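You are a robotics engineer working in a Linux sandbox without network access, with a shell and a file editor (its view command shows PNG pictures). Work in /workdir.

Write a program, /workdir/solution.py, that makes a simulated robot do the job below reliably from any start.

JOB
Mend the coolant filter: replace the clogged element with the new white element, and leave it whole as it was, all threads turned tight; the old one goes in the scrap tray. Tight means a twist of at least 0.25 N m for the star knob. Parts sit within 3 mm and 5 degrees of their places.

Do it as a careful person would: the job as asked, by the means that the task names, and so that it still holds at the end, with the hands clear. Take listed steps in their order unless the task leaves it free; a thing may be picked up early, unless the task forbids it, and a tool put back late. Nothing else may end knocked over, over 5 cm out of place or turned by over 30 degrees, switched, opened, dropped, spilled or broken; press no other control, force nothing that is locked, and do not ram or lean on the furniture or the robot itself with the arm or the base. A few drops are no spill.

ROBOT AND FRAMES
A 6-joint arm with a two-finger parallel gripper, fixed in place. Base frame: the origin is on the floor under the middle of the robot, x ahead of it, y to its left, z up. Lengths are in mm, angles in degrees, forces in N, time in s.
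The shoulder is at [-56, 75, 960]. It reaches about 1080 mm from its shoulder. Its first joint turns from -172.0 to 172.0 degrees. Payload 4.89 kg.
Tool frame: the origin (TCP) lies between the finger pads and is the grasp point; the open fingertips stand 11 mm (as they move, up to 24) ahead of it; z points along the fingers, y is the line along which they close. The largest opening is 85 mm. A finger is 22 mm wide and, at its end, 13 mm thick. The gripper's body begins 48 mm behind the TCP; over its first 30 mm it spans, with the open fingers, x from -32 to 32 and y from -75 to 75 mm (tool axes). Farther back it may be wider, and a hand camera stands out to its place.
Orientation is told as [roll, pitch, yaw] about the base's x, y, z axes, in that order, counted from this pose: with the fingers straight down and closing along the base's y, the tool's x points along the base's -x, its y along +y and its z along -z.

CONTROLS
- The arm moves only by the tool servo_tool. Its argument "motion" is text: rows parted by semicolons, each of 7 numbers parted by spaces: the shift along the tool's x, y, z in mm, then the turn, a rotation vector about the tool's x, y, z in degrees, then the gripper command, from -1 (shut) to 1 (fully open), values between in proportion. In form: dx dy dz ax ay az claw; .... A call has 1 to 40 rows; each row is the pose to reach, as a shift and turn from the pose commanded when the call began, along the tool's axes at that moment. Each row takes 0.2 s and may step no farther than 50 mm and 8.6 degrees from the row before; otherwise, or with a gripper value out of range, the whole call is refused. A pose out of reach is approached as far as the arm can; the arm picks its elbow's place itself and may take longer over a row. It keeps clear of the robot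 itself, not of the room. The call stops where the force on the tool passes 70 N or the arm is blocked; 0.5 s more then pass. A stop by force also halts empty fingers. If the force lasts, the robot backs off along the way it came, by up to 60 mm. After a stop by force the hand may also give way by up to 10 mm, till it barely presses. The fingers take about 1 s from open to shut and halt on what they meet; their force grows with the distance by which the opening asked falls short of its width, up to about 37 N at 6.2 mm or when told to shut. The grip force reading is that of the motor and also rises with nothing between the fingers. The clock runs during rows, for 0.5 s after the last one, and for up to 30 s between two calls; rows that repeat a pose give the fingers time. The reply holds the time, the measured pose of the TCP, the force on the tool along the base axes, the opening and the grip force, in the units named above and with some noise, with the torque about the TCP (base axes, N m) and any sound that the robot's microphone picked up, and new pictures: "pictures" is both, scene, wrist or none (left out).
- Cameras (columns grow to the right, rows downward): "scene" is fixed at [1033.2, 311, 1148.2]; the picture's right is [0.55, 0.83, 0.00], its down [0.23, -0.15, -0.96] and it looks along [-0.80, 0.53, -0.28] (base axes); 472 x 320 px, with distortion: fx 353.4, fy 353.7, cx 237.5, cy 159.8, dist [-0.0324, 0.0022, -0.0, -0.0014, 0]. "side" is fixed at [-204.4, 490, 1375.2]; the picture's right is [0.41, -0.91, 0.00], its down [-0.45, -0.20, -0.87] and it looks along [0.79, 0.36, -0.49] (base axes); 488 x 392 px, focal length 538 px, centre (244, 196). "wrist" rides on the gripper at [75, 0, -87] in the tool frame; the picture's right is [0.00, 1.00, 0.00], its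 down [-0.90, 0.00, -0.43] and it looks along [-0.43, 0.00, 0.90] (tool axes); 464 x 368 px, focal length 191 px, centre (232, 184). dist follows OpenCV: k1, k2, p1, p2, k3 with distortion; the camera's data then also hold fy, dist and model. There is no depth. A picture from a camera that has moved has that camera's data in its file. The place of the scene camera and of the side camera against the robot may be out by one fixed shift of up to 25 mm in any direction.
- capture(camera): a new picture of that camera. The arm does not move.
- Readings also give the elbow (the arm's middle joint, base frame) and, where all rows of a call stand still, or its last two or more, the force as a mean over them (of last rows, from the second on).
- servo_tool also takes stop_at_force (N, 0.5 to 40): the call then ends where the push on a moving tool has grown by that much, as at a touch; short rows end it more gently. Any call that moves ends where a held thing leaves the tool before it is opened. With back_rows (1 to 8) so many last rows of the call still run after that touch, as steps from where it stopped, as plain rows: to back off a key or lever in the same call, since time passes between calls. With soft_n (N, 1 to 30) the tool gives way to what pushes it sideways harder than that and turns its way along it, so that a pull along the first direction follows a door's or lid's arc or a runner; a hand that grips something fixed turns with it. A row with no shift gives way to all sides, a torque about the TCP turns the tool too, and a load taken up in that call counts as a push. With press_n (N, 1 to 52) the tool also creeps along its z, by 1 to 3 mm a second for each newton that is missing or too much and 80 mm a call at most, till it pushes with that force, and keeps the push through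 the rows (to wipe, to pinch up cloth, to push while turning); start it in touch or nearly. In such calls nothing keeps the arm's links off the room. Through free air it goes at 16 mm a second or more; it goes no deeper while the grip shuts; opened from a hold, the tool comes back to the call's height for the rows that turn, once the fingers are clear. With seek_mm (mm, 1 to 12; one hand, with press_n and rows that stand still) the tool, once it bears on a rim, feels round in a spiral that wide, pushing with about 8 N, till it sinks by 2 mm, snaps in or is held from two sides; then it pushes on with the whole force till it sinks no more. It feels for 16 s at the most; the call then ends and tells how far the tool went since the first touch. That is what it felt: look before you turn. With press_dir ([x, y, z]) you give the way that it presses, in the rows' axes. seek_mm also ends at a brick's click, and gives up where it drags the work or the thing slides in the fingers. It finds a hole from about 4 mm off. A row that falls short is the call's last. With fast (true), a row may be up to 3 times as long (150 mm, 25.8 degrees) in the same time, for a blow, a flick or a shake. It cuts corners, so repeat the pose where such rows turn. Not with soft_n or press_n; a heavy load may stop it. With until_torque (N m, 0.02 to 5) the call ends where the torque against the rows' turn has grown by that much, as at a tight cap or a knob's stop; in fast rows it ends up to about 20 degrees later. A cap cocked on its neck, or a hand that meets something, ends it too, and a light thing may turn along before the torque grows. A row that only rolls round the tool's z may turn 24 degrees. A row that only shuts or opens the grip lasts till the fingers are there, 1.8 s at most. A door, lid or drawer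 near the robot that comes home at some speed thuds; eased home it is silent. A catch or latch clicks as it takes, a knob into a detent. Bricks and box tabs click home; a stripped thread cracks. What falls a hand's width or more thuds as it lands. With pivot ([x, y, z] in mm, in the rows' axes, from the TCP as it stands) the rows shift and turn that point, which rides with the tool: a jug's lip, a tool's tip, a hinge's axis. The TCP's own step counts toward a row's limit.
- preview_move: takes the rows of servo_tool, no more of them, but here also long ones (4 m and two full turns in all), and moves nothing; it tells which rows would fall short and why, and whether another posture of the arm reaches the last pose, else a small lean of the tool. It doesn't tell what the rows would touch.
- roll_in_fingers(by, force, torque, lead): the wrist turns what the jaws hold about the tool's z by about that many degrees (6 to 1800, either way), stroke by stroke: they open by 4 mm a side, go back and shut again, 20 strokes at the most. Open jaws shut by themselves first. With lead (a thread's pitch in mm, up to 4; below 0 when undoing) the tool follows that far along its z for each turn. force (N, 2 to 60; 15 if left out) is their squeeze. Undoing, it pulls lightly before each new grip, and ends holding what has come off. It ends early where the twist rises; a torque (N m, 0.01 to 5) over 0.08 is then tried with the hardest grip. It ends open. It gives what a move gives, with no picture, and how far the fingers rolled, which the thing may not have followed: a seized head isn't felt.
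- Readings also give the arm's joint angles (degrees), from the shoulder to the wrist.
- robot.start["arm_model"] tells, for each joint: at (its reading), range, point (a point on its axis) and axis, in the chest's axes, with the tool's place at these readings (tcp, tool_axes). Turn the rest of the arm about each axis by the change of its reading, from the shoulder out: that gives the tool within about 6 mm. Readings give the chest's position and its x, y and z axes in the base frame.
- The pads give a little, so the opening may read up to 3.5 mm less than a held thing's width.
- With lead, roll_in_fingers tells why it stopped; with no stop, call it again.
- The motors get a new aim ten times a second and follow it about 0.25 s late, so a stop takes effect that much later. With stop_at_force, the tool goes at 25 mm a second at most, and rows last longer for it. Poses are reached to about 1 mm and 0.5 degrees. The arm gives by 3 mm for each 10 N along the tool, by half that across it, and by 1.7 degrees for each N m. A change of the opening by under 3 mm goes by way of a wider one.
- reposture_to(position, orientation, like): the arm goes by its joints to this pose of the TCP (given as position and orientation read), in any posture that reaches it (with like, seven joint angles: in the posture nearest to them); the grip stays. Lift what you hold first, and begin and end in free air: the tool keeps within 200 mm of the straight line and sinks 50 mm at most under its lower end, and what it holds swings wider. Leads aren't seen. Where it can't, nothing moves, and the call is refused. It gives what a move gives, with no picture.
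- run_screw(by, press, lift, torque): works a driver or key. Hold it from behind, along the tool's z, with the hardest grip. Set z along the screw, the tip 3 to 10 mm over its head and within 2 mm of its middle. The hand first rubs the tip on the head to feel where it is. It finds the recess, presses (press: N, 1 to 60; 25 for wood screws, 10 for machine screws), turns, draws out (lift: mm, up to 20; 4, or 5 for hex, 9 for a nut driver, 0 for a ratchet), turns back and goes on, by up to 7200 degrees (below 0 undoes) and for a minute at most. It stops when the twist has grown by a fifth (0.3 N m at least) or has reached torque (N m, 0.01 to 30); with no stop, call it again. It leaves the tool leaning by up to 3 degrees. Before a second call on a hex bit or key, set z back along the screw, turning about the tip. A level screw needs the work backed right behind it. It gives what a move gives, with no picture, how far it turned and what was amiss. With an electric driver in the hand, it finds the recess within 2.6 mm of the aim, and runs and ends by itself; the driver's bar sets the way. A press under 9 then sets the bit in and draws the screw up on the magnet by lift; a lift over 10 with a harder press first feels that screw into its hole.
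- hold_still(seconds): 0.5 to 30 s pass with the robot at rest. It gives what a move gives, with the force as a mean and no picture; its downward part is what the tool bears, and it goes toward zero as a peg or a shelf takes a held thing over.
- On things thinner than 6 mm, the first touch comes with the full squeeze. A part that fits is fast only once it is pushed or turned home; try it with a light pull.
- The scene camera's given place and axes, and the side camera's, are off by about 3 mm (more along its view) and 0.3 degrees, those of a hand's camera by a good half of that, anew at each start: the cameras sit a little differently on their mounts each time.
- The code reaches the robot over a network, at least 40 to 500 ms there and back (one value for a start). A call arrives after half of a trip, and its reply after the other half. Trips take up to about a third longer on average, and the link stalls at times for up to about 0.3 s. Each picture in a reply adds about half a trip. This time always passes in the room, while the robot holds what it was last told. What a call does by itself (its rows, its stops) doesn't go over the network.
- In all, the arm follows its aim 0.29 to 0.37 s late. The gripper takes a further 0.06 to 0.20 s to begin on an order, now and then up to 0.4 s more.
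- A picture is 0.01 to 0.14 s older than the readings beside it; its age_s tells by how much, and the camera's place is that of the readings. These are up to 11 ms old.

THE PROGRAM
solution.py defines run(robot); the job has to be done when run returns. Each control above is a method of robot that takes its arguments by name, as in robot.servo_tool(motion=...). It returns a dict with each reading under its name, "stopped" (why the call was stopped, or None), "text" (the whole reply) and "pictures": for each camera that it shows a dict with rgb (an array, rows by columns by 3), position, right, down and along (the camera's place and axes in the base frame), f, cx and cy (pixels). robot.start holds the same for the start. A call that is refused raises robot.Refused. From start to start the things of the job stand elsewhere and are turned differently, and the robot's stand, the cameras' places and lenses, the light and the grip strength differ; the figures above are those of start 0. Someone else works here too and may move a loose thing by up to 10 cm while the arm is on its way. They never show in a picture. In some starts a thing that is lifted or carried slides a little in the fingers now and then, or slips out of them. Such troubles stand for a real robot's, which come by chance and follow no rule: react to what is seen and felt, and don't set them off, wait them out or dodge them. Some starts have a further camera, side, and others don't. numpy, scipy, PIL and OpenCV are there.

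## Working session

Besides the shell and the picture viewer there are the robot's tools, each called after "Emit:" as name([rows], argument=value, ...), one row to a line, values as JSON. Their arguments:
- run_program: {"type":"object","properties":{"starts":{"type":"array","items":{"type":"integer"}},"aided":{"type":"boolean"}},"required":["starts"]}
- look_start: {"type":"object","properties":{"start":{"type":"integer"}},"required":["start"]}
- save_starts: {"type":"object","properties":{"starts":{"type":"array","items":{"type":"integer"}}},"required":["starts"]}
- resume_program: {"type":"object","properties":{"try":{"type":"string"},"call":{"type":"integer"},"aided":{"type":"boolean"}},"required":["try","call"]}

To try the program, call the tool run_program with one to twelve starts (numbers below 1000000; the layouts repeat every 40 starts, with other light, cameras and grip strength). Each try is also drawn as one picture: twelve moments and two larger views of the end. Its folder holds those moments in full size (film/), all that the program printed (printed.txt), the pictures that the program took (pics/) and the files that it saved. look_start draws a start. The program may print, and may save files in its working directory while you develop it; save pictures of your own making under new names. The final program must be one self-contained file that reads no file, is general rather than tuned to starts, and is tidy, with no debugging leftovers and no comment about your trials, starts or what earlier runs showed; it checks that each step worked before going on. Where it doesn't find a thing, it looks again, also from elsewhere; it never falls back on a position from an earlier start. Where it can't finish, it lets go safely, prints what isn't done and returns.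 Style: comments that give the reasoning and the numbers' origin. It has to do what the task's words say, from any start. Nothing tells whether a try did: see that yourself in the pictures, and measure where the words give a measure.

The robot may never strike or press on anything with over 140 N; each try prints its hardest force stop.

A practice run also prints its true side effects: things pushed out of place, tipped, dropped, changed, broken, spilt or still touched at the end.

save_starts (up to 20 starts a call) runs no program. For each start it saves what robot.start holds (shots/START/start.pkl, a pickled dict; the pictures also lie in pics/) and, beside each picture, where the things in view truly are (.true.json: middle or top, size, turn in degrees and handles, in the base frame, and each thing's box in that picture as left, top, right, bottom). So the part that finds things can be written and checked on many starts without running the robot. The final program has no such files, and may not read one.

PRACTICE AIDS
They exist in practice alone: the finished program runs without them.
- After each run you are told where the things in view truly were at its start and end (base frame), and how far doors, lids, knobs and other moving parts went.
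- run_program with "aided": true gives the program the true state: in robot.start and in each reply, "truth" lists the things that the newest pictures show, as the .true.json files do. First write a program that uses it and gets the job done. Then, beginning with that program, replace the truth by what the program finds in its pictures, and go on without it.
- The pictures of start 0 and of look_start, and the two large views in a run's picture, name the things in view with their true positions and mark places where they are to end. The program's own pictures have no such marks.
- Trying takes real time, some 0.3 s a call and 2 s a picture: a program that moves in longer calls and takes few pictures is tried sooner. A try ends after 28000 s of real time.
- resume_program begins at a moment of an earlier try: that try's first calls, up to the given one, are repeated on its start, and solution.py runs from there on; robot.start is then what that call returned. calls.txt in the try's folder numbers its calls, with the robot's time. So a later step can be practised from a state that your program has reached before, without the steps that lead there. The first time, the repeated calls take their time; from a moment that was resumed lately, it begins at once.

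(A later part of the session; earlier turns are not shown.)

Emit:
run_program(starts=[77,78,79,80,81,82,83,85], aided=true)

```text
start 77: the program ran to its end; ended at 666 s after 267 calls; force stops 0; side effects: none; picture: runs/023_start77/film.png
truly, at the start (base frame, mm): white element middle [342.0, 658.0, 776.0], turned 113.0 degrees; filter canister middle [430.0, 745.0, 827.0], turned 0.0 degrees; star knob middle [430.0, 745.0, 887.0], turned 0.0 degrees; filter scrap tray top [600.0, 755.0, 744.0], turned 0.0 degrees
truly, at the end (base frame, mm): white element middle [431.0, 744.0, 822.0], turned 126.0 degrees; filter canister middle [430.0, 744.0, 827.0], turned -38.0 degrees; star knob middle [430.0, 745.0, 887.0], turned -151.0 degrees; clogged element middle [613.0, 761.0, 780.0], turned -9.0 degrees; filter scrap tray top [616.0, 761.0, 744.0], turned 7.0 degrees; scrap tray middle [616.0, 761.0, 755.0], turned 7.0 degrees; yellow-ringed collet middle [515.0, 945.0, 760.0], turned -2.0 degrees
SABOTAGE canister [510. 645. 740.]
The canister: it slipped out of the fingers; looking again.
The star knob: it is no longer where it was; looking again.
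The filter is mended.

start 78: the program ran to its end; ended at 325 s after 115 calls; force stops 0; side effects: none; picture: runs/023_start78/film.png
truly, at the start (base frame, mm): white element middle [104.0, 642.0, 776.0], turned 0.0 degrees; filter canister middle [330.0, 595.0, 827.0], turned 0.0 degrees; star knob middle [330.0, 595.0, 887.0], turned 0.0 degrees; filter scrap tray top [500.0, 605.0, 744.0], turned 0.0 degrees; green air tube middle [-32.0, 612.0, 743.0]; green tube plug middle [-51.0, 741.0, 747.0], turned 0.0 degrees; black air tube middle [40.0, 607.0, 743.0]; green tube plug middle [-13.0, 741.0, 747.0], turned 0.0 degrees; black tube plug middle [21.0, 741.0, 747.0], turned 0.0 degrees; black tube plug middle [59.0, 741.0, 747.0], turned 0.0 degrees
truly, at the end (base frame, mm): white element middle [104.0, 642.0, 776.0], turned 0.0 degrees; filter canister middle [327.0, 597.0, 842.0], turned -7.0 degrees; star knob middle [270.0, 711.0, 753.0], turned 148.0 degrees; filter scrap tray top [500.0, 605.0, 744.0], turned 0.0 degrees; red-ringed collet middle [175.0, 735.0, 760.0], turned -2.0 degrees; black air tube middle [40.0, 607.0, 743.0]; black tube plug middle [59.0, 741.0, 747.0], turned 0.0 degrees; black tube plug middle [21.0, 741.0, 747.0], turned 0.0 degrees; green air tube middle [-32.0, 612.0, 743.0]; green tube plug middle [-13.0, 741.0, 747.0], turned 0.0 degrees; green tube plug middle [-51.0, 741.0, 747.0], turned 0.0 degrees; yellow-ringed collet middle [415.0, 795.0, 760.0], turned -2.0 degrees; filter leaflet middle [360.0, 935.0, 873.0], turned -1.0 degrees
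The canister: it slipped out of the fingers; looking again.
The canister: it slipped out of the fingers; looking again.
Stopped, as the canister was not found. Not done: take off the canister, scrap the clogged element, fit the white element, fit the canister, tighten the knob, check that the clogged element is still in the tray.

start 79: the program ran to its end; ended at 513 s after 204 calls; force stops 0; side effects: none; picture: runs/023_start79/film.png
truly, at the start (base frame, mm): white element middle [555.0, -542.0, 776.0], turned -37.0 degrees; filter canister middle [645.0, -530.0, 827.0], turned -90.0 degrees; star knob middle [645.0, -530.0, 887.0], turned -90.0 degrees; filter scrap tray top [655.0, -700.0, 744.0], turned -90.0 degrees
truly, at the end (base frame, mm): white element middle [646.0, -531.0, 822.0], turned -30.0 degrees; filter canister middle [668.0, -447.0, 786.0], turned -130.0 degrees; star knob middle [620.0, -402.0, 753.0], turned 131.0 degrees; clogged element middle [657.0, -697.0, 780.0], turned -97.0 degrees; filter scrap tray top [655.0, -700.0, 744.0], turned -90.0 degrees; scrap tray middle [655.0, -700.0, 755.0], turned -90.0 degrees; yellow-ringed collet middle [845.0, -615.0, 760.0], turned -92.0 degrees
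The canister: it is no longer where it was; looking again.
SABOTAGE canister [ 725. -325.  740.]
The canister: it slipped out of the fingers; looking again.
Stopped, as the canister was not found. Not done: fit the canister, tighten the knob, check that the clogged element is still in the tray.

start 80: the program ran to its end; ended at 616 s after 203 calls; force stops 0; side effects: none; picture: runs/023_start80/film.png
truly, at the start (base frame, mm): white element middle [422.0, 880.0, 776.0], turned 51.0 degrees; filter canister middle [380.0, 745.0, 827.0], turned 0.0 degrees; star knob middle [380.0, 745.0, 887.0], turned 0.0 degrees; filter scrap tray top [550.0, 755.0, 744.0], turned 0.0 degrees; black air tube middle [90.0, 757.0, 743.0]
truly, at the end (base frame, mm): white element middle [380.0, 746.0, 822.0], turned 65.0 degrees; filter canister middle [379.0, 744.0, 827.0], turned -1.0 degrees; star knob middle [15.0, 757.0, 756.0], turned 95.0 degrees; clogged element middle [549.0, 757.0, 780.0], turned -9.0 degrees; filter scrap tray top [550.0, 755.0, 744.0], turned 0.0 degrees; red-ringed collet middle [225.0, 885.0, 760.0], turned -2.0 degrees; black air tube middle [90.0, 757.0, 743.0]; scrap tray middle [550.0, 755.0, 755.0], turned 0.0 degrees; yellow-ringed collet middle [465.0, 945.0, 760.0], turned -2.0 degrees; black tube plug middle [109.0, 891.0, 747.0], turned 0.0 degrees; black tube plug middle [71.0, 891.0, 747.0], turned 0.0 degrees; green air tube middle [19.0, 762.0, 743.0]; green tube plug middle [37.0, 891.0, 747.0], turned 0.0 degrees; green tube plug middle [-1.0, 891.0, 747.0], turned 0.0 degrees; filter leaflet middle [422.0, 1114.0, 873.0], turned -3.0 degrees
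SABOTAGE star knob [185. 660. 740.]
The star knob: it slipped out of the fingers; looking again.
Stopped, as the star knob was not found. Not done: tighten the knob, check that the clogged element is still in the tray.

start 81: the program ran to its end; ended at 1295 s after 415 calls; force stops 0; side effects: none; picture: runs/023_start81/film.png
truly, at the start (base frame, mm): white element middle [366.0, 851.0, 776.0], turned -62.0 degrees; filter canister middle [380.0, 695.0, 827.0], turned 0.0 degrees; star knob middle [380.0, 695.0, 887.0], turned 0.0 degrees; filter scrap tray top [550.0, 705.0, 744.0], turned 0.0 degrees
truly, at the end (base frame, mm): white element middle [337.0, 593.0, 759.0], turned -135.0 degrees; filter canister middle [181.0, 777.0, 787.0], turned -29.0 degrees; star knob middle [251.0, 670.0, 753.0], turned -135.0 degrees; clogged element middle [548.0, 706.0, 780.0], turned -11.0 degrees; filter scrap tray top [550.0, 705.0, 744.0], turned 0.0 degrees; scrap tray middle [550.0, 705.0, 755.0], turned 0.0 degrees; red-ringed collet middle [225.0, 835.0, 760.0], turned -2.0 degrees; black air tube middle [90.0, 707.0, 743.0]; yellow-ringed collet middle [465.0, 895.0, 760.0], turned -2.0 degrees; black tube plug middle [109.0, 841.0, 747.0], turned 0.0 degrees; green air tube middle [18.0, 712.0, 743.0]; black tube plug middle [71.0, 841.0, 747.0], turned 0.0 degrees; green tube plug middle [37.0, 841.0, 747.0], turned 0.0 degrees
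The canister: it slipped out of the fingers; looking again.
The canister: it slipped out of the fingers; looking again.
SABOTAGE white element [460. 595. 740.]
The white element: it slipped out of the fingers; looking again.
Stopped, as 10 attempts with the white element failed. Not done: fit the white element, fit the canister, tighten the knob, check that the clogged element is still in the tray.

start 82: the program ran to its end; ended at 1753 s after 472 calls; force stops 0; side effects: none; picture: runs/023_start82/film.png
truly, at the start (base frame, mm): white element middle [258.0, 619.0, 776.0], turned -84.0 degrees; filter canister middle [430.0, 645.0, 827.0], turned 0.0 degrees; star knob middle [430.0, 645.0, 887.0], turned 0.0 degrees; filter scrap tray top [600.0, 655.0, 744.0], turned 0.0 degrees; scrap tray middle [600.0, 655.0, 755.0], turned 0.0 degrees
truly, at the end (base frame, mm): white element middle [431.0, 646.0, 822.0], turned -76.0 degrees; filter canister middle [535.0, 560.0, 767.0], turned -102.0 degrees; star knob middle [326.0, 730.0, 753.0], turned -95.0 degrees; clogged element middle [602.0, 662.0, 780.0], turned -11.0 degrees; filter scrap tray top [604.0, 661.0, 744.0], turned -1.0 degrees; scrap tray middle [604.0, 661.0, 755.0], turned -1.0 degrees; yellow-ringed collet middle [515.0, 845.0, 760.0], turned -2.0 degrees; red-ringed collet middle [275.0, 785.0, 760.0], turned -2.0 degrees; filter leaflet middle [423.0, 987.0, 873.0], turned -1.0 degrees
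SABOTAGE canister [515. 545. 739.]
The canister: it slipped out of the fingers; looking again.
The canister: the open hand touched something; looking again.
The canister: the hand cannot get there; looking again.
Looking for the canister: no pose gives that view.
Looking for the canister: no pose gives that view.
The canister: the open hand touched something; looking again.
The canister: the open hand touched something; looking again.
The canister: the open hand touched something; looking again.
The canister: the fingers shut to 0 mm, not 56 mm; looking again.
Looking for the canister: no pose gives that view.
Looking for the canister: no pose gives that view.
The canister: the open hand touched something; looking again.
The canister: the open hand touched something; looking again.
The canister: the open hand touched something; looking again.
The canister: the open hand touched something; looking again.
Stopped, as 10 attempts with the canister failed. Not done: fit the canister, tighten the knob, check that the clogged element is still in the tray.

start 83: the program ran to its end; ended at 736 s after 291 calls; force stops 0; side effects: none; picture: runs/023_start83/film.png
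truly, at the start (base frame, mm): white element middle [629.0, -242.0, 776.0], turned -113.0 degrees; filter canister middle [695.0, -380.0, 827.0], turned -90.0 degrees; star knob middle [695.0, -380.0, 887.0], turned -90.0 degrees; filter scrap tray top [705.0, -550.0, 744.0], turned -90.0 degrees; black air tube middle [707.0, -90.0, 743.0]; green air tube middle [712.0, -18.0, 743.0]
truly, at the end (base frame, mm): white element middle [696.0, -379.0, 822.0], turned -121.0 degrees; filter canister middle [696.0, -380.0, 827.0], turned 166.0 degrees; star knob middle [695.0, -380.0, 887.0], turned 112.0 degrees; clogged element middle [708.0, -548.0, 780.0], turned -100.0 degrees; filter scrap tray top [705.0, -550.0, 744.0], turned -90.0 degrees; scrap tray middle [705.0, -550.0, 755.0], turned -90.0 degrees; yellow-ringed collet middle [895.0, -465.0, 760.0], turned -92.0 degrees; filter leaflet middle [1041.0, -435.0, 873.0], turned -94.0 degrees
The canister: it is no longer where it was; looking again.
SABOTAGE canister [ 630. -255.  739.]
The canister: it slipped out of the fingers; looking again.
The filter is mended.

start 85: the program ran to its end; ended at 911 s after 332 calls; force stops 0; side effects: none; picture: runs/023_start85/film.png
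truly, at the start (base frame, mm): white element middle [652.0, 137.0, 776.0], turned 2.0 degrees; filter canister middle [725.0, 187.0, 827.0], turned -45.0 degrees; star knob middle [725.0, 187.0, 887.0], turned -45.0 degrees; filter scrap tray top [852.0, 74.0, 744.0], turned -45.0 degrees
truly, at the end (base frame, mm): white element middle [726.0, 187.0, 822.0], turned 3.0 degrees; filter canister middle [724.0, 187.0, 827.0], turned -45.0 degrees; star knob middle [725.0, 187.0, 887.0], turned -18.0 degrees; clogged element middle [854.0, 77.0, 780.0], turned -55.0 degrees; filter scrap tray top [852.0, 74.0, 744.0], turned -45.0 degrees; scrap tray middle [852.0, 74.0, 755.0], turned -45.0 degrees; yellow-ringed collet middle [926.0, 269.0, 760.0], turned -47.0 degrees
SABOTAGE star knob [614. 263. 739.]
The star knob: it slipped out of the fingers; looking again.
The star knob: the open hand touched something; looking again.
The filter is mended.
```

```bash
cd /workdir && ls && wc -l sol.py && cat lg.py
```

```text
aided1.py
an1.py
dev_tail.py
ds.py
ex1.py
ex2.py
ex3.py
ex4.py
ex5.py
ex6.py
ex7.py
ex8.py
exh.py
exp_drop.py
exp_slip.py
fallen.pkl
lg.py
lg2.py
lib0.py
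mont.py
mounts.pkl
ov.py
pics
pk.py
runs
shots
sm.py
sol.py
sol_v1.py
sol_v2.py
solution.py
st1.py
start0
summ.py
t1.py
t10.py
t11.py
t12.py
t13.py
t14.py
t15.py
t16.py
t17.py
t2.py
t3.py
t4.py
t5.py
t6.py
t7.py
t8.py
t9.pkl
t9.py
v
vis.py
1161 sol.py
import sys,re
# lg.py RUN FROM TO [truthname]
L=open(f'runs/{sys.argv[1]}/log.txt').read().split('\n'); a,b=int(sys.argv[2]),int(sys.argv[3]); want=sys.argv[4] if len(sys.argv)>4 else ''
n=0
for l in L:
    m=re.match(r'(\d+) ',l)
    if m: n=int(m.group(1))
    if not a<=n<=b or 'find_tray' in l: continue
    if 'TRUTH' in l:
        l='   T '+' '.join(x for x in re.findall(r"\('[^)]*\)",l) if want in x)
    elif '> find' in l and want and want.split()[0][:4] not in l and not (want=='filter' and 'canister' in l): continue
    l=l.replace('np.float64','').replace('array','').replace('_run_code/','').replace('_run_module_as_main/','')
    l=re.sub(r' cpu \S+','',l); l=re.sub(r'Mz \S+ ','',l) if 'screw' not in l else l
    print(l[:210])
```

```bash
cd /workdir && sed -n 1,420p sol.py
```

```text
"""Replace the coolant filter's clogged element, guided by the wrist camera and by touch.

Knob and canister come off and are parked on bare bench, the clogged element goes into the
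scrap tray, and then the white element, the canister and the knob go on, as the leaflet shows.
Every part is looked for anew right before it is gripped, and again after it is let go.
Lengths are in mm, angles in degrees, forces in N, twists in N m.
"""
from contextlib import suppress
from dataclasses import dataclass, field

import cv2
import numpy as np
from scipy.optimize import minimize
from scipy.spatial.transform import Rotation

EAST, NORTH, UP = np.eye(3)
FLAT = np.array([1., 1., 0.])

# The hand, from the robot's description (tool frame).
CAMERA = np.array([75., 0., -87.])
FULL_OPENING = 85.
FINGER_REACH = 24.

# The filter's dimensions. Heights count from the bench, whose own height is measured.
USUAL_BENCH = 740.      # height of a work bench; only aims the first looks
ROD_TOP = 144.
BLOCK_RADIUS = 62.      # the blue block with its plate and ports
LOW_THINGS = 45.        # block, tray, collets and tubes are all lower than this
PITCH = 1.25            # M8 thread, right-handed
TRAY_SIZE = np.array([120., 140.])
TRAY_RIM, TRAY_FLOOR = 30., 4.

TRAVEL = 205.           # TCP height at which empty fingers clear the knob by 20 mm
CARRY = ROD_TOP + 30    # a carried part's foot; it still clears the rod after a slide
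HOVER = 36.             # TCP over a part for the last look: fingertips 12 mm above it
STROKE = 240.           # a multiple of the lobes' 60 degrees that the last joint can turn
TIGHT = 0.33            # the 0.25 N m asked for, and a third more for the reading's noise
LEANS = [0, -8, -16, -24, -32]      # tipping the fingers outward adds reach
MOST_LEAN = 45.         # with more, the camera or the wrist would touch the bench
ATTEMPTS = 10


class Mishap(Exception):
    """Something went wrong that another look and another attempt may mend."""


class Stuck(Exception):
    """The job cannot be finished."""


# ---------------------------------------------------------------- geometry

def turn(vector):
    return Rotation.from_rotvec(np.asarray(vector, float), degrees=True).as_matrix()


def rotation_vector(matrix):
    return Rotation.from_matrix(matrix).as_rotvec(degrees=True)


def hand(yaw, lean=0.):
    """Tool axes with the fingers down. Where yaw is the bearing from the robot, the camera is on
    the robot's side, and a lean below zero tips the fingers outward, which adds reach."""
    return turn(UP * yaw) @ np.diag([-1., 1., -1.]) @ turn(NORTH * lean)


def heading(vector):
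    return np.degrees(np.arctan2(vector[1], vector[0]))


def yaw_of(tool):
    return heading(np.cross(tool[:, 1], UP))


def any_yaw(preferred):
    return preferred + np.arange(0, 360, 15)


def wrap(angle, period=360.):
    return (angle + period / 2) % period - period / 2


def unit(vectors):
    return vectors / (np.linalg.norm(vectors, axis=-1, keepdims=True) + 1e-9)


def apart(a, b):
    """Distance as seen from above."""
    return np.linalg.norm((a - b)[..., :2], axis=-1)


def at_height(point, z):
    return np.array([point[0], point[1], z])


def circle(radius, count):
    angles = np.arange(count) * 2 * np.pi / count
    return radius * np.c_[np.cos(angles), np.sin(angles), np.zeros(count)]


def square(middle, reach, step):
    """A level grid of points, rows by columns by 3; x grows with the column, y with the row."""
    offsets = np.arange(-reach, reach + 1, step)
    return middle + offsets[None, :, None] * EAST + offsets[:, None, None] * NORTH


def batches(items):
    return [items[first:first + 1000] for first in range(0, len(items), 1000)]


def climb(score, start, steps):
    """The nearest maximum of score, and its value."""
    simplex = start + np.vstack([np.zeros(len(steps)), np.diag(steps)])
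    best = minimize(lambda x: -score(x), start, method='Nelder-Mead',
                    options=dict(initial_simplex=simplex, xatol=0.05, fatol=1e-3))
    return best.x, -best.fun


# ---------------------------------------------------------------- seeing

class Shape:
    """A turned part's edges, from its profile (radius, z), with the origin amid its top face."""

    def __init__(self, profile, holes=(), lobes=0., count=36):
        profile = np.array(profile, float)
        self.radius, self.length, self.lobes = profile[:, 0].max(), -profile[-1, 1], lobes
        # Each ring of edge points lies between two faces, given by normals (outward, upward).
        faces = [(0, 1)] + [(-dz, dr) for dr, dz in np.diff(profile, axis=0)] + [(0, -1)]
        rings = [(r, z, faces[i:i + 2], count) for i, (r, z) in enumerate(profile)]
        rings += [(r, z, [faces[0 if z == 0 else -1]] * 2, count // 3) for r, z in holes]
        edges = []
        for r, z, between, n in rings:
            out, phase = circle(1, n), np.arange(n)[:, None] * 12 * np.pi / n
            radius = r + lobes * np.cos(phase)
            tangent = unit(np.cross(UP, out) * radius - out * 6 * lobes * np.sin(phase))
            normals = [np.cross(tangent, UP) * outward + UP * up for outward, up in between]
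            edges.append([out * radius + UP * z, tangent, *normals])
        self.points, self.tangents, *self.normals = np.concatenate(edges, axis=1)

    def outline(self, eyes):
        """Edge points, their tangents and whether they show, for each eye in the part's frame."""
        sight = eyes[:, None] - self.points
        above, below = ((sight * normal).sum(-1) > 0 for normal in self.normals)
        points, tangents = (np.broadcast_to(a, sight.shape) for a in (self.points, self.tangents))
        if self.lobes:      # the knob is black all over, so only its silhouette shows
            return points, tangents, above ^ below
        # A cylinder adds the two lines along which the sight grazes its side.
        graze = np.arccos(self.radius / np.maximum(apart(eyes, 0), self.radius))[:, None]
        angles = np.arctan2(eyes[:, 1:2], eyes[:, :1]) + graze * np.repeat([-1, 1], 6)
        z = np.broadcast_to(-self.length * np.tile(np.linspace(0.25, 0.95, 6), 2), angles.shape)
        sides = np.dstack([self.radius * np.cos(angles), self.radius * np.sin(angles), z])
        return (np.hstack([points, sides]), np.hstack([tangents, np.zeros_like(sides) + UP]),
                np.hstack([above | below, np.broadcast_to(graze > 0.6, angles.shape)]))


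class View:
    """A picture with its camera. A wrist picture also knows what the hand itself hides."""

    def __init__(self, picture, arm=None):
        self.rgb = np.float32(picture['rgb'])
        self.axes = np.array([picture[key] for key in ('right', 'down', 'along')], float)
        self.eye = np.array(picture['position'], float)
        self.focal = np.array([picture['f'], picture.get('fy', picture['f'])])
        self.middle = np.array([picture['cx'], picture['cy']]) - 0.5
        # Ratios of the colours (warmth, greenness) don't change with shade or exposure; the
        # third layer is the lightness. The 8 grey levels keep grain in the dark from counting.
        soft = cv2.GaussianBlur(self.rgb, (0, 0), 1.0)
        red, green, blue = np.moveaxis(np.log(soft + 8), -1, 0)
        self.tint = np.dstack([red - blue, green - (red + blue) / 2, (red + green + blue) / 3])
        self.red = (red - green > 0.55) & (green - blue < 0.3)
        self.glare = soft.max(-1) > 250
        self.clear = np.ones(self.red.shape, np.float32)
        if arm is not None:
            self.tcp, self.tool = arm.tcp, arm.tool
            self._hide_hand(arm.opening)
            self.eye = self.eye + arm.tool @ arm.mount
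            self.edges = [self._edge_tensor(blur) for blur in (0.7, 1.5)]

    def _hide_hand(self, opening):
        rows, columns = np.indices(self.clear.shape)
        rays = self.ray(np.dstack([columns, rows])) @ self.tool
        for x in (13, 0, -13):      # a finger is 22 mm wide; the hand's body begins at z = -48
            hit = CAMERA + rays * (x - CAMERA[0]) / np.minimum(rays[..., :1], -1e-6)
            outward, back = abs(hit[..., 1]) - opening / 2, FINGER_REACH + 2 - hit[..., 2]
            self.clear[(back > 0) & (-2 < outward) & (outward < 20 + back) | (hit[..., 2] < -48)] = 0

    def _edge_tensor(self, blur):
        """Gradient products over all colours: the canister differs from the bench mostly in hue."""
        soft = cv2.GaussianBlur(self.rgb, (0, 0), blur)
        gx, gy = (cv2.Scharr(soft, -1, *order) * (blur / 32) for order in ((1, 0), (0, 1)))
        return np.dstack([(gx * gx).mean(-1), (2 * gx * gy).mean(-1), (gy * gy).mean(-1), self.clear])

    def ray(self, pixels):
        flat = (pixels - self.middle) / self.focal
        return unit(np.concatenate([flat, np.ones_like(flat[..., :1])], -1) @ self.axes)

    def project(self, points):
        local = (points - self.eye) @ self.axes.T
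        return local[..., :2] / np.maximum(local[..., 2:], 1) * self.focal + self.middle

    def sample(self, layer, points):
        """A picture layer at a 2-D array of points in the room; zero outside the picture."""
        return cv2.remap(np.float32(layer), np.float32(self.project(points)), None, cv2.INTER_LINEAR)

    def match(self, shape, tops, frames, coarse=False):
        """How well each pose's outline lies on edges that run its way: about 0.5 for the real
        part, under 0.3 for clutter. Contrast saturates, so that one strong edge cannot win."""
        frames = np.broadcast_to(frames, (len(tops), 3, 3))
        points, tangents, shown = shape.outline(np.einsum('hi,hij->hj', self.eye - tops, frames))
        back = frames.transpose(0, 2, 1)
        points = tops[:, None] + points @ back
        tx, ty = np.moveaxis(unit(self.project(points + tangents @ back) - self.project(points)), -1, 0)
        xx, xy, yy, clear = np.moveaxis(self.sample(self.edges[coarse], points), -1, 0)
        energy = xx * tx * tx + xy * tx * ty + yy * ty * ty
        across, along = np.sqrt(abs(xx + yy - energy)), np.sqrt(abs(energy))
        weight = shown * clear
        fit = (across - along) / (across + along + 6) * weight
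        return fit.sum(1) / np.maximum(weight.sum(1), 0.6 * shown.sum(1) + 1e-6)

    def hide(self, shape, top, frame):
        """Mark what a held part covers as unseen."""
        rim = circle(shape.radius + 5, 16)
        corners = self.project(top + np.vstack([rim, rim - UP * (shape.length + 5)]) @ frame.T)
        cv2.fillConvexPoly(self.clear, cv2.convexHull(np.int32(corners)), 0)

    def red_patches(self, z):
        """(area, place) of each red patch, taken to lie at height z."""
        _, _, stats, middles = cv2.connectedComponentsWithStats(np.uint8(self.red))
        patches = []
        for pixels, ray in zip(stats[1:, cv2.CC_STAT_AREA], self.ray(middles[1:])):
            if ray[2] < 0:
                distance = (z - self.eye[2]) / ray[2]
                patches.append((pixels * distance ** 2 / self.focal.prod(), self.eye + ray * distance))
        return patches

    def usual_tint(self, points):
        """The most common tint among these points; the median, drawn into the densest cluster."""
        tints = self.sample(self.tint, points)[self.sample(self.clear, points) > 0.99]
        usual = np.median(tints, axis=0)
        for share in (0.7, 0.5, 0.4, 0.3, 0.3):
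            distance = np.linalg.norm((tints - usual) * [1, 1, 0.2], axis=1)
            usual = tints[distance <= np.quantile(distance, share)].mean(0)
        return usual


def joint_match(views, *poses):
    return np.mean([view.match(*poses) for view in views], axis=0)


@dataclass(eq=False)
class Part:
    name: str
    shape: Shape
    height: float
    width: float        # between the pads
    seat: float         # height of its top when fitted
    depth: float        # of the TCP under its top when gripped
    rests: tuple        # the tilts at which it can lie
    tints: tuple        # least and most warmth, greenness and lightness of its top over the bench's
    least_match: float = 0.3
    top: np.ndarray = None
    frame: np.ndarray = field(default_factory=lambda: np.eye(3))
    on_rod: bool = True
    upset: bool = False     # it was dropped or lost, so it may lie anyhow

    @property
    def opening(self):
        return min(self.width + 22, FULL_OPENING)

    @property
    def tilt(self):
        return np.degrees(np.arccos(self.frame[2, 2].clip(-1, 1)))

    @property
    def upright(self):
        return self.tilt < 20

    @property
    def spin(self):
        return heading(self.frame[:, 0])

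    @property
    def foot(self):
        """The spot under its middle, on whatever it rests."""
        return self.top - self.resting(self.frame)

    def hull(self, frame):
        """Its outermost points, from its top; the two small rings stand for the knob's hub."""
        hub = circle(9.5, 12)
        return np.vstack([self.shape.points, hub, hub - UP * self.height]) @ frame.T

    def resting(self, frame):
        """Where its top is, from its foot, when it is turned so."""
        return frame[:, 2] * FLAT * self.shape.length / 2 - UP * self.hull(frame)[:, 2].min()

    def column(self):
        """The top and the radius of an upright cylinder that holds it."""
        points = self.top + self.hull(self.frame)
        return at_height(self.foot, points[:, 2].max()), apart(points, self.foot).max()

    def frames(self, tilt):
        """The ways it can be turned at this tilt, in steps that the outline fit can bridge."""
        spins = np.arange(0, 60, 12) if self.shape.lobes else [self.spin]
        headings = any_yaw(0) if tilt % 180 else [0]
        return np.array([turn(UP * toward) @ turn(NORTH * tilt) @ turn(UP * spin)
                         for toward in headings for spin in spins])

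    def adopt(self, options, least):
        """Take the best of these (match, top, frame, on_rod) as its pose, if that is good enough."""
        match, *pose = max(options, key=lambda option: option[0], default=[0])
        if match > least:
            self.top, self.frame, self.on_rod = pose
        return match > least


def make_parts():
    """Knob, canister, clogged and white element. Grey things are 0.15 warmer than the bluish
    bench, brown ones 0.65. The grips leave the rod's tip 10 mm or more short of the palm, and the
    fingertips on the knob 5 mm over what it stands on. The knob lies on lobes and hub at 53 degrees."""
    star = Shape([(18.55, -1.7), (18.55, -12)], lobes=1.8, count=72)
    can = Shape([(23.8, 0), (27.8, -5.3), (27.8, -94)], holes=[(4.5, 0)])
    element = Shape([(19.5, 0), (19.9, -3.2), (19.9, -72)], holes=[(4.9, 0), (4.9, -72)])
    black, metal = ([-0.15, -0.15, -3], [0.4, 0.15, -0.08]), ([-0.1, -0.15, -0.45], [0.4, 0.15, 0.9])
    brown, white = ([0.4, -0.15, -1.3], [1.1, 0.25, 0.1]), ([-0.1, -0.15, -0.2], [0.4, 0.15, 1.2])
    return (Part('star knob', star, 26, 38, 160, -1, (53, 90, 180), black, least_match=0.4),
            Part('canister', can, 94, 56, 134, 16, (90, 180), metal),
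            Part('clogged element', element, 72, 40, 118, 11, (90,), brown),
            Part('white element', element, 72, 40, 118, 11, (90,), white, on_rod=False))


# ---------------------------------------------------------------- moving

class Arm:
    """The robot's calls, in base coordinates, with their stops turned into Mishaps."""

    def __init__(self, robot):
        self.robot = robot
        self.model = {key: np.array(value, float) for key, value in robot.start['arm_model'].items()}
        self.chest = np.array(robot.start['chest position'], float)
        self.chest_axes = np.array(robot.start['chest axes'], float).T
        self.foot = self.chest + self.chest_axes @ self.model['point'][0]
        self.mount = np.zeros(3)    # how far the wrist camera sits off its given place
        self.claw = 1.
        self.load = None            # width of what the fingers should be holding
        self._read(robot.start)

    def _read(self, reply):
        self.tcp = np.array(reply['position'], float)
        self.tool = Rotation.from_euler('xyz', reply['orientation'], degrees=True).as_matrix() @ hand(0)
        self.joints = np.array(reply['joint angles'], float)
        self.opening = reply['grip_width']
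        self.twist = abs(reply['moment'][2])

    def bearing(self, point):
        return heading(point - self.foot)

    def _forward(self, joints):
        axes, origin, lines = self.chest_axes, self.chest, []
        for change, point, axis in zip(joints - self.model['at'], self.model['point'], self.model['axis']):
            lines.append((axes @ axis, origin + axes @ point))
            step = turn(axis * change)
            origin, axes = origin + axes @ (point - step @ point), axes @ step
        tcp = origin + axes @ self.model['tcp']
        jacobian = np.array([np.r_[np.cross(axis, tcp - point), 200 * axis] for axis, point in lines]).T
        return tcp, axes @ self.model['tool_axes'].T, jacobian

    def solve(self, tcp, tool):
        """Joint angles for a pose in the present posture, or None if it is out of easy reach.
        A radian counts as 200 mm. The elbow stays 14 degrees short of straight."""
        joints = self.joints.copy()
        joints[0] += wrap(self.bearing(tcp) - self.bearing(self.tcp))
        joints[3] = max(joints[3], 40)
        joints[6] = wrap(joints[0] - yaw_of(tool))
        for _ in range(30):
            now, axes, jacobian = self._forward(joints)
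            error = np.r_[tcp - now, 200 * np.radians(rotation_vector(tool @ axes.T))]
            if np.linalg.norm(error) < 0.5:
                within = abs(joints - self.model['range'].mean(1)) <= np.ptp(self.model['range'], axis=1) / 2 - 5
                return joints if joints[3] > 14 and within[[0, 1, 4, 5, 6]].all() else None
            change = jacobian.T @ np.linalg.solve(jacobian @ jacobian.T + 100 * np.eye(6), error)
            joints += np.degrees(change).clip(-15, 15)
            joints[3] = max(joints[3], 8)
        return None

    def reaches(self, tcp, tool):
        return self.solve(tcp, tool) is not None

    def rows(self, rows, **options):
        motion = ';'.join(' '.join(f'{value:.3f}' for value in (*row, self.claw)) for row in rows)
        reply = self.robot.servo_tool(motion=motion, **options)
        self._read(reply)
        stopped = reply['stopped'] or ''
        if self.load and (self.opening < self.load - 6 or 'left the tool' in stopped):
            self.load = None
            raise Mishap('it slipped out of the fingers')
        if 'passed its limit' in stopped or 'blocked' in stopped:
            raise Mishap('the hand ran into something')
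        return reply

    def move(self, tcp, tool=None, step=40., touch=None):
        """Go straight to a pose; with touch, stop at that force. True if it stopped early."""
        tool = self.tool if tool is None else tool
        joints = self.solve(tcp, tool)
        if joints is None:
            raise Mishap('a pose is out of reach')
        # Swing the way round that keeps the last joint within its range.
        swing = wrap(yaw_of(tool) - yaw_of(self.tool))
        change = joints - self.joints
        swing += 360 * round((change[0] - change[6] - swing) / 360)
        tip = rotation_vector((turn(UP * swing) @ self.tool).T @ tool)
        count = int(max(np.linalg.norm(tcp - self.tcp) / step, (abs(swing) + np.linalg.norm(tip)) / 8.3)) + 1
        way = [(self.tcp + (tcp - self.tcp) * share, turn(UP * swing * share) @ self.tool @ turn(tip * share))
               for share in np.arange(count + 1) / count]
        options = {} if touch is None else {'stop_at_force': touch}
        for first in range(0, count, 20):   # 20 rows turn under 180 degrees, as rotation vectors must
            (origin, axes), *poses = way[first:first + 21]
            if self.rows([np.r_[(p - origin) @ axes, rotation_vector(axes.T @ r)] for p, r in poses],
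                         **options)['stopped']:
                return True
        return False
```

```bash
cd /workdir && sed -n 420,800p sol.py
```

```text
        return False

    def roll(self, angle, lead=0., **options):
        """Turn about the tool's z (clockwise from above), along a thread of that lead."""
        count = int(abs(angle) / 24.01) + 1
        angles = angle * np.arange(1, count + 1) / count
        return bool(self.rows([(0, 0, lead * a / 360, 0, 0, a) for a in angles], **options)['stopped'])

    def seek(self):
        """Feel for the hole, pressing straight down even where the hand leans."""
        self.rows(np.zeros((3, 6)), press_n=8, seek_mm=4, press_dir=[float(v) for v in -UP @ self.tool])

    def open(self, opening=FULL_OPENING):
        self.claw, self.load = 2 * opening / FULL_OPENING - 1, None
        if abs(self.opening - opening) > 2:
            self.rows(np.zeros((1, 6)))

    def shut(self, width):
        self.claw = -1.
        self.rows(np.zeros((1, 6)))
        if not -4 < self.opening - width < 6:   # the pads give; the knob is 4 mm wider over its tips
            raise Mishap(f'the fingers shut to {self.opening:.0f} mm, not {width:.0f} mm')
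        self.load = width

    def look(self):
        """A wrist picture; the still row lets the arm settle, as pictures lag the readings."""
        return View(self.rows(np.zeros((1, 6)), pictures='wrist')['pictures']['wrist'], self)


# ---------------------------------------------------------------- the bench and what is on it

class Scene:
    """What the wrist pictures have told so far."""
    REACH, CELL = 400, 5    # of the map of bare bench round the filter

    def __init__(self):
        self.parts = make_parts()
        self.bench = USUAL_BENCH
        self.axis = None        # where the rod's line meets the bench
        self.tint = None        # of the bench
        self.tray, self.tray_yaw = None, 0.
        self.cells = self.bare = self.ever_bare = None

    def settle(self, axis):
        self.axis, self.bench = axis, axis[2]
        self.cells = square(axis, self.REACH, self.CELL)
        self.bare, self.ever_bare = np.zeros((2, *self.cells.shape[:2]), bool)

    def _bare_in(self, view):
        """Which cells show the bench's own colour and no edge, as that of a thin tube (the
        lightness changing by 5 % a pixel, and well over the grain)."""
        plain = (abs(view.tint - self.tint) < [0.1, 0.06, 0.5]).all(-1) & ~view.glare
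        slope = np.sqrt(view.edges[0][..., 0] + view.edges[0][..., 2]) / np.exp(view.tint[..., 2])
        plain &= slope < max(0.05, 8 * np.quantile(slope, 0.1))
        return view.sample(plain * view.clear, self.cells) > 0.6

    def map_bench(self, *views):
        """Add fresh looks to the map; they overrule older ones."""
        seen = np.any([view.sample(view.clear, self.cells) > 0.99 for view in views], axis=0)
        self.bare[seen] = np.any([self._bare_in(view) for view in views], axis=0)[seen]
        self.ever_bare |= self.bare

    def _on_map(self, layer, points):
        index = np.rint((points - self.cells[0, 0])[..., :2] / self.CELL).astype(int).clip(0, len(layer) - 1)
        return layer[index[..., 1], index[..., 0]]

    def room(self, points, ignoring=None):
        """Distance from each point to the nearest cell that is not known to be bare. A part that
        is ignored also hid up to 12 mm of the bench behind it."""
        bare = self.bare
        if ignoring is not None:
            top, radius = ignoring.column()
            bare = bare | (apart(self.cells, top) < radius + 12)
        distance = cv2.distanceTransform(np.pad(np.uint8(bare), 1), cv2.DIST_L2, 5)[1:-1, 1:-1]
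        return self.CELL * self._on_map(distance, points)

    def in_tray(self, points):
        return (abs((points - self.tray) @ turn(UP * self.tray_yaw))[..., :2] < TRAY_SIZE / 2 - 8).all(-1)

    def columns(self, but):
        return [part.column() for part in self.parts if part is not but and part.top is not None]

    def footholds(self, part, near, reach):
        """Spots where a loose part can rest: off the block and the other parts, and in the tray or
        with some bare bench within 5 cm, which rules out the floor and the pictures on the leaflet."""
        feet = square(at_height(near, self.bench), reach, 3).reshape(-1, 3)
        in_tray = self.in_tray(feet)
        free = in_tray | (self._on_map(cv2.blur(np.float32(self.bare), (21, 21)), feet) > 0.2)
        for top, radius in self.columns(part) + [(self.axis, BLOCK_RADIUS - 10)]:
            free &= apart(feet, top) > radius
        return (feet + in_tray[:, None] * UP * TRAY_FLOOR)[free]

    def newly_covered(self, views, part, near, reach):
        """The footholds in the tray, and those that were free but show no bench in these views."""
        self.map_bench(*views)
        feet = self.footholds(part, near, reach)
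        was_free = self._on_map(self.ever_bare, feet) | (apart(feet, near) < 30)
        return feet[was_free & ~self._on_map(self.bare, feet) | self.in_tray(feet)]

    def find_tray(self, view, near, reach=200, cell=4):
        """Fit the tray's rectangle: red inside counts for it, other colours inside and red just
        outside count against it, and what is hidden counts neither way."""
        points = square(at_height(near, self.bench + TRAY_RIM / 2), reach, cell)
        red, clear = view.sample(view.red * view.clear, points), view.sample(view.clear, points)
        best = least = 0.25     # so much of the tray must show

        def total(layer, mask):
            return cv2.filter2D(layer, -1, np.float32(mask), borderType=cv2.BORDER_CONSTANT)

        for yaw in range(0, 180, 6):
            beyond = (abs(square(0, 112, cell) @ turn(UP * yaw))[..., :2] - TRAY_SIZE / 2).max(-1)
            inside = beyond < 0
            score = (total(2 * red - clear, inside) - total(red, ~inside & (beyond < 20))) / inside.sum()
            score -= apart(points, near) / 5000     # where part of it is hidden, the nearest fit wins
            if score.max() > best:
                best = score.max()
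                self.tray, self.tray_yaw = at_height(points.reshape(-1, 3)[score.argmax()], self.bench), yaw
        return best > least

    def _coloured_like(self, view, part, tops, frame):
        """Whether the part's colour shows in each pose: on its top if upright, else at both ends
        and amid its side, which may be darker."""
        fallen, like = frame[2, 2] < 0.9, True
        along = np.outer([0.15, 0.5, 0.85], frame[:, 2] * part.height)
        for spot in circle(4, 8) - along[:, None] if fallen else [circle(12, 8)]:
            tint = np.median(view.sample(view.tint, tops[:, None] + spot), axis=1) - self.tint
            like &= ((view.sample(view.clear, tops[:, None] + spot).min(1) > 0.9)
                     & (tint + fallen * UP > part.tints[0]).all(1) & (tint < part.tints[1]).all(1))
        return like

    def _refine(self, views, part, foot, frame, ways):
        """Shift a pose along two ways and turn it until it fits best: (match, top, frame). Only an
        upset part may lean, as on a tube, and only where that gains 0.01 for each degree."""
        axes = np.eye(3)[[part.upset, part.upset, part.shape.lobes > 0 or abs(frame[2, 2]) < 0.9]]

        def pose(x):
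            turned = turn(x[2:] @ axes) @ frame
            return foot + x[:2] @ ways + part.resting(turned), turned

        def fit(x, coarse):
            top, turned = pose(x)
            return joint_match(views, part.shape, top[None], turned, coarse)[0] - 0.01 * apart(x[2:] @ axes, 0)

        x, steps = np.zeros(2 + len(axes)), np.array([1, 1] + [2] * len(axes))
        x, _ = climb(lambda x: fit(x, True), x, 1.5 * steps)
        x, score = climb(lambda x: fit(x, False), x, 0.5 * steps)
        return (score, *pose(x))

    def _fits(self, views, part, feet, tilt=0, ways=np.array([EAST, NORTH])):
        """Up to four different poses at these feet that fit well: (match, top, frame)."""
        frames, fits = part.frames(tilt), []
        scores = np.zeros((len(frames), len(feet)))
        for row, frame in enumerate(frames):
            tops = feet + part.resting(frame)
            like = [self._coloured_like(views[0], part, batch, frame) for batch in batches(tops)]
            for batch in batches(np.flatnonzero(np.concatenate([[], *like]))):
                scores[row, batch] = joint_match(views, part.shape, tops[batch], frame, True)
        while len(fits) < 4 and scores.max(initial=0) > max([0.1] + [fit[0] / 2 for fit in fits]):
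            row, column = np.unravel_index(scores.argmax(), scores.shape)
            fits.append(self._refine(views, part, feet[column], frames[row], ways))
            scores[np.ix_(frames[:, :, 2] @ frames[row, :, 2] > 0.7,
                          np.linalg.norm(feet - feet[column], axis=1) < 12)] = 0
        return fits

    def find_level(self, view, part, near, reach):
        """The upright part's top and frame, looked for at the height of near; or None."""
        fits = self._fits([view], part, square(near - UP * part.height, reach, 3).reshape(-1, 3))
        score, *pose = max(fits, key=lambda fit: fit[0], default=[0])
        return pose if score > part.least_match else None

    def find(self, view, part, near, reach):
        """Look for the part on the rod, and upright on the bench within reach of near, and note its
        pose. On the rod or right where it last was, a slightly poorer match will do."""
        last = np.full(3, np.inf) if part.top is None else part.top
        options = [(score + 0.05 * (apart(top, last) < 6), top, frame, False)
                   for score, top, frame in self._fits([view], part, self.footholds(part, near, reach))]
        if apart(last, self.axis) < 30:
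            feet = self.axis + np.arange(part.seat - part.height - 4, ROD_TOP + 3, 2)[:, None] * UP
            ways = np.array([UP, unit(np.cross(view.eye - self.axis, UP))])
            options += [(score + 0.05, top, frame, True)
                        for score, top, frame in self._fits([view], part, feet, ways=ways)
                        if apart(top, self.axis) < 3 and top[2] > self.bench + part.seat - 10]
        return part.adopt(options, part.least_match)

    def find_anyhow(self, views, part, feet):
        """Look for the part in every way that it can rest, and note its pose. Among so many poses
        some fit clutter, so several views must agree; one of them may be blocked, though. Turned
        end for end it fits nearly as well, and then the way it was last known to point decides."""
        options = [(score + 0.02 * frame[:, 2] @ part.frame[:, 2], top, frame, False)
                   for tilt in (0, *part.rests) for score, top, frame in self._fits(views, part, feet, tilt)]
        return part.adopt(options, part.least_match - 0.1)

    def clearance(self, part, tcp, tool):
        """The least gap between the open hand and everything but this part. The hand is taken as
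        balls round its fingertips, knuckles, body, the two boxes at its wrist, and the wrist."""
        half = part.opening / 2
        balls = np.array([(0, side * (half + out), z, radius) for side in (-1, 1) for out, z, radius in
                          ((6, 12, 12), (10, -10, 13), (15, -35, 18), (8, -62, 26))]
                         + [(0, 0, -85, 36), (50, 0, -100, 24), (82, 0, -97, 28), (-48, 0, -115, 30),
                            (0, 0, -160, 45), (0, 0, -240, 60)])
        middles, radii = tcp + balls[:, :3] @ tool.T, balls[:, 3]
        gaps = [(apart(middles, top) - radius - 2, middles[:, 2] - top[2])
                for top, radius in self.columns(part) + [(self.axis + UP * ROD_TOP, 4)]
                if apart(tcp, self.axis) > 30 or apart(top, self.axis) > 10]
        gaps.append((self.room(middles, ignoring=part), middles[:, 2] - self.bench - LOW_THINGS))
        beside, above = np.moveaxis(gaps, 1, 0)
        outside = np.hypot(beside.clip(0), above.clip(0)) + np.maximum(beside, above).clip(None, 0)
        return (outside - radii).min()

    def parking_place(self, part, radius, robot, near):
        """Bare bench with room for the hand, not far from near, and close enough to the robot
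        that upright fingers still reach it should someone move the part by 10 cm."""
        others = [self.axis] + [top for top, _ in self.columns(part)]
        spacing = np.min([apart(self.cells, other) for other in others], axis=0)
        room = self.room(self.cells)
        merit = (room.clip(0, 65) + 0.5 * spacing.clip(0, 130) - 0.1 * apart(self.cells, near)
                 - 0.3 * (apart(self.cells, robot) - 780).clip(0))
        merit[(room < radius + 10) | (spacing < 75) | (apart(self.cells, robot) > 900)] = -np.inf
        if not np.isfinite(merit.max()):
            raise Mishap('no bare bench was seen')
        return self.cells.reshape(-1, 3)[merit.argmax()]


# ---------------------------------------------------------------- the job

class Job:
    def __init__(self, robot):
        self.robot = robot
        self.arm = Arm(robot)
        self.scene = Scene()
        self.knob, self.canister, self.clogged, self.white = self.scene.parts
        self.held = None        # the part in the fingers, with its top and its axes in the tool frame
        self.held_top = self.held_frame = None
        self.tight = False
        self.bumps = []         # grip poses on the way to which the hand touched something

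    # ---- getting about

    def rise(self, z):
        """Straight up to height z, or as high as the arm reaches there."""
        arm = self.arm
        for height in np.arange(z, arm.tcp[2] + 4, -15):
            if arm.reaches(at_height(arm.tcp, height), arm.tool):
                arm.move(at_height(arm.tcp, height), step=20)
                return

    def travel(self, tcp, tool):
        """Take the empty hand to a pose by a way that passes over everything on the bench."""
        arm, level = self.arm, self.scene.bench + TRAVEL
        self.rise(level)
        if tcp[2] < level:
            arm.move(at_height(tcp, level), tool)
        arm.move(tcp, tool)

    def look_at(self, point, distance, swing=0., lean=0., off=15.):
        """Look at a point from that far and that many degrees off the tool's z; at 15, it shows
        well clear of the fingers."""
        yaw = self.arm.bearing(point) + swing
        for extra in (0, -8, 8, -16, 16, -24, 24, -32, 32):
            tool = hand(yaw, lean + extra)
            tcp = point - tool @ (CAMERA + distance * turn(NORTH * -off) @ UP)
            if tcp[2] > self.scene.bench + TRAVEL - 10 and self.arm.reaches(tcp, tool):
                if distance > 250:
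                    self.rise(self.scene.bench + TRAVEL)
                self.arm.move(tcp, tool)
                return self.arm.look()
        raise Mishap('no pose gives that view')

    def posture(self, part, tcp_for, yaws, leans, least_room=-np.inf):
        """The TCP, given by tcp_for(tool), and the tool axes for gripping or setting down a part: in
        reach, also at carrying height, and else with much room, little lean and near the first yaw."""
        arm, options = self.arm, []
        for yaw in yaws:
            for lean in leans:
                tool = hand(yaw, lean)
                tcp = tcp_for(tool)
                room = self.scene.clearance(part, tcp, tool)
                room -= 20 * sum(apart(tcp, place) < 15 and abs(tool[:, 1] @ axes[:, 1]) > 0.9
                                 for place, axes in self.bumps)
                cost = 0.04 * abs(wrap(yaw - yaws[0])) + 0.4 * abs(lean) - min(room, 20) - 3 * min(room, 5)
                if room > least_room:
                    options.append((cost, tcp, tool))
        for _, tcp, tool in sorted(options, key=lambda option: option[0]):
            if arm.reaches(tcp, tool) and arm.reaches(at_height(tcp, self.carrying_height(part)), tool):
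                return tcp, tool
        raise Mishap('the hand cannot get there')

    def carrying_height(self, part):
        return self.scene.bench + CARRY + part.height - part.depth

    # ---- finding things

    def leads(self):
        """Places worth a look: big red patches, as the scrap tray stands beside the filter; after
        those, a ring round the robot."""
        arm = self.arm
        pictures = self.robot.start['pictures'].values()
        patches = [patch for picture in pictures for patch in View(picture).red_patches(USUAL_BENCH + 15)]
        for area, place in sorted(patches, key=lambda patch: -patch[0])[:4]:
            if area > 2500 and apart(place, arm.foot) < 1200:   # a seventh of the tray
                yield place
        first = arm.bearing(arm.tcp)
        for swing in (0, 35, 70, 35, 0, -35, -70, -105):
            yield at_height(arm.foot, USUAL_BENCH) + turn(UP * (first + swing)) @ EAST * 800

    def find_filter(self):
        for lead in self.leads():
            # The hand stays 20 cm short of the lead, off the machines that may stand beyond it.
            for short, lean in ((30, -12), (150, 0)):
                try:
                    aim = lead - short * unit((lead - self.arm.foot) * FLAT)
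                    found = self.spot_knob(self.look_at(aim, 440, lean=lean), lead)
                    if found:
                        return self.measure_filter(*found)
                except Mishap as mishap:
                    print(f'Looking for the filter: {mishap}.')
        raise Stuck('the filter was not found')

    def spot_knob(self, view, near):
        """The knob's top and frame, if it shows beside the tray. The leaflet has pictures of the
        knob too, so the canister's outline must show under it (about 0.23; by chance 0.05)."""
        scene, knob = self.scene, self.knob
        if not scene.find_tray(view, near, reach=400):
            return None
        scene.tint = view.usual_tint(square(scene.tray, 110, 4))
        found = scene.find_level(view, knob, scene.tray + UP * knob.seat, 320)
        if not found or view.match(self.canister.shape, found[0][None] - UP * knob.height, np.eye(3))[0] < 0.12:
            return None
        scene.tint = view.usual_tint(square(found[0] - UP * knob.seat, 200, 5))
        return found

    def measure_filter(self, top, frame):
        """Sight the knob from all round. The lines of sight must meet, which gives both the rod's
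        axis and how far the camera sits off its given place. Leaning the hand tells the height,
        and sighting through different parts of the picture the camera's place along its view."""
        arm, scene, knob = self.arm, self.scene, self.knob
        equations, values = [0.1 * np.eye(3, 6, 3)], [np.zeros(3)]    # sights 0.2 mm, mount 2 mm
        for stance in ((200, 0, 0, 15), (150, 120, 0, 32), (152, 60, 18, 5), (150, 0, -22, 15),
                       (150, -60, 0, 32), (160, -90, 18, 32), (150, -120, -22, 5)):
            view = self.look_at(top, *stance)
            found = scene.find_level(view, knob, top, 24)
            if found:
                top, frame = found
                sight = unit(top - view.eye)
                across = np.eye(3) - np.outer(sight, sight)
                equations.append(np.hstack([across, -across @ view.tool]))
                values.append(across @ view.eye)
        matrix, values = np.vstack(equations), np.concatenate(values)
        solution = np.linalg.lstsq(matrix, values, rcond=None)[0]
        if len(equations) < 5 or abs(matrix @ solution - values).max() > 1.5:
            raise Mishap('the sightings of the knob do not agree')
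        knob.top, knob.frame, arm.mount = solution[:3], frame, solution[3:]
        scene.settle(knob.top - UP * knob.seat)
        for part in (self.canister, self.clogged):
            part.top = scene.axis + UP * part.seat

    def survey(self, point, swing, sought):
        """Look over the bench round a point, and note which of the other parts have been moved."""
        scene = self.scene
        view = self.look_at(at_height(point, scene.bench), 440, swing)
        scene.map_bench(view)
        scene.find_tray(view, scene.tray)
        for part in scene.parts:
            if part is not sought and part.top is not None and not part.on_rod:
                if not scene.find(view, part, part.foot, 9):
                    scene.find(view, part, part.foot, 130)
        return view

    def examine(self, part):
        """Tell from three sides how a part lies that may have fallen."""
        views = []
        for swing in (0, 120, -120):
            with suppress(Mishap):      # a view from the far side may be out of reach
                views.append(self.look_at(part.foot, 310, swing, lean=-10))
        if not views:
            return False
        self.scene.map_bench(*views)
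        return self.scene.find_anyhow(views, part, self.scene.footholds(part, part.foot, 21))

    def locate(self, part):
        """Find a part: near where it last was, then from other sides, then all over the bench."""
```

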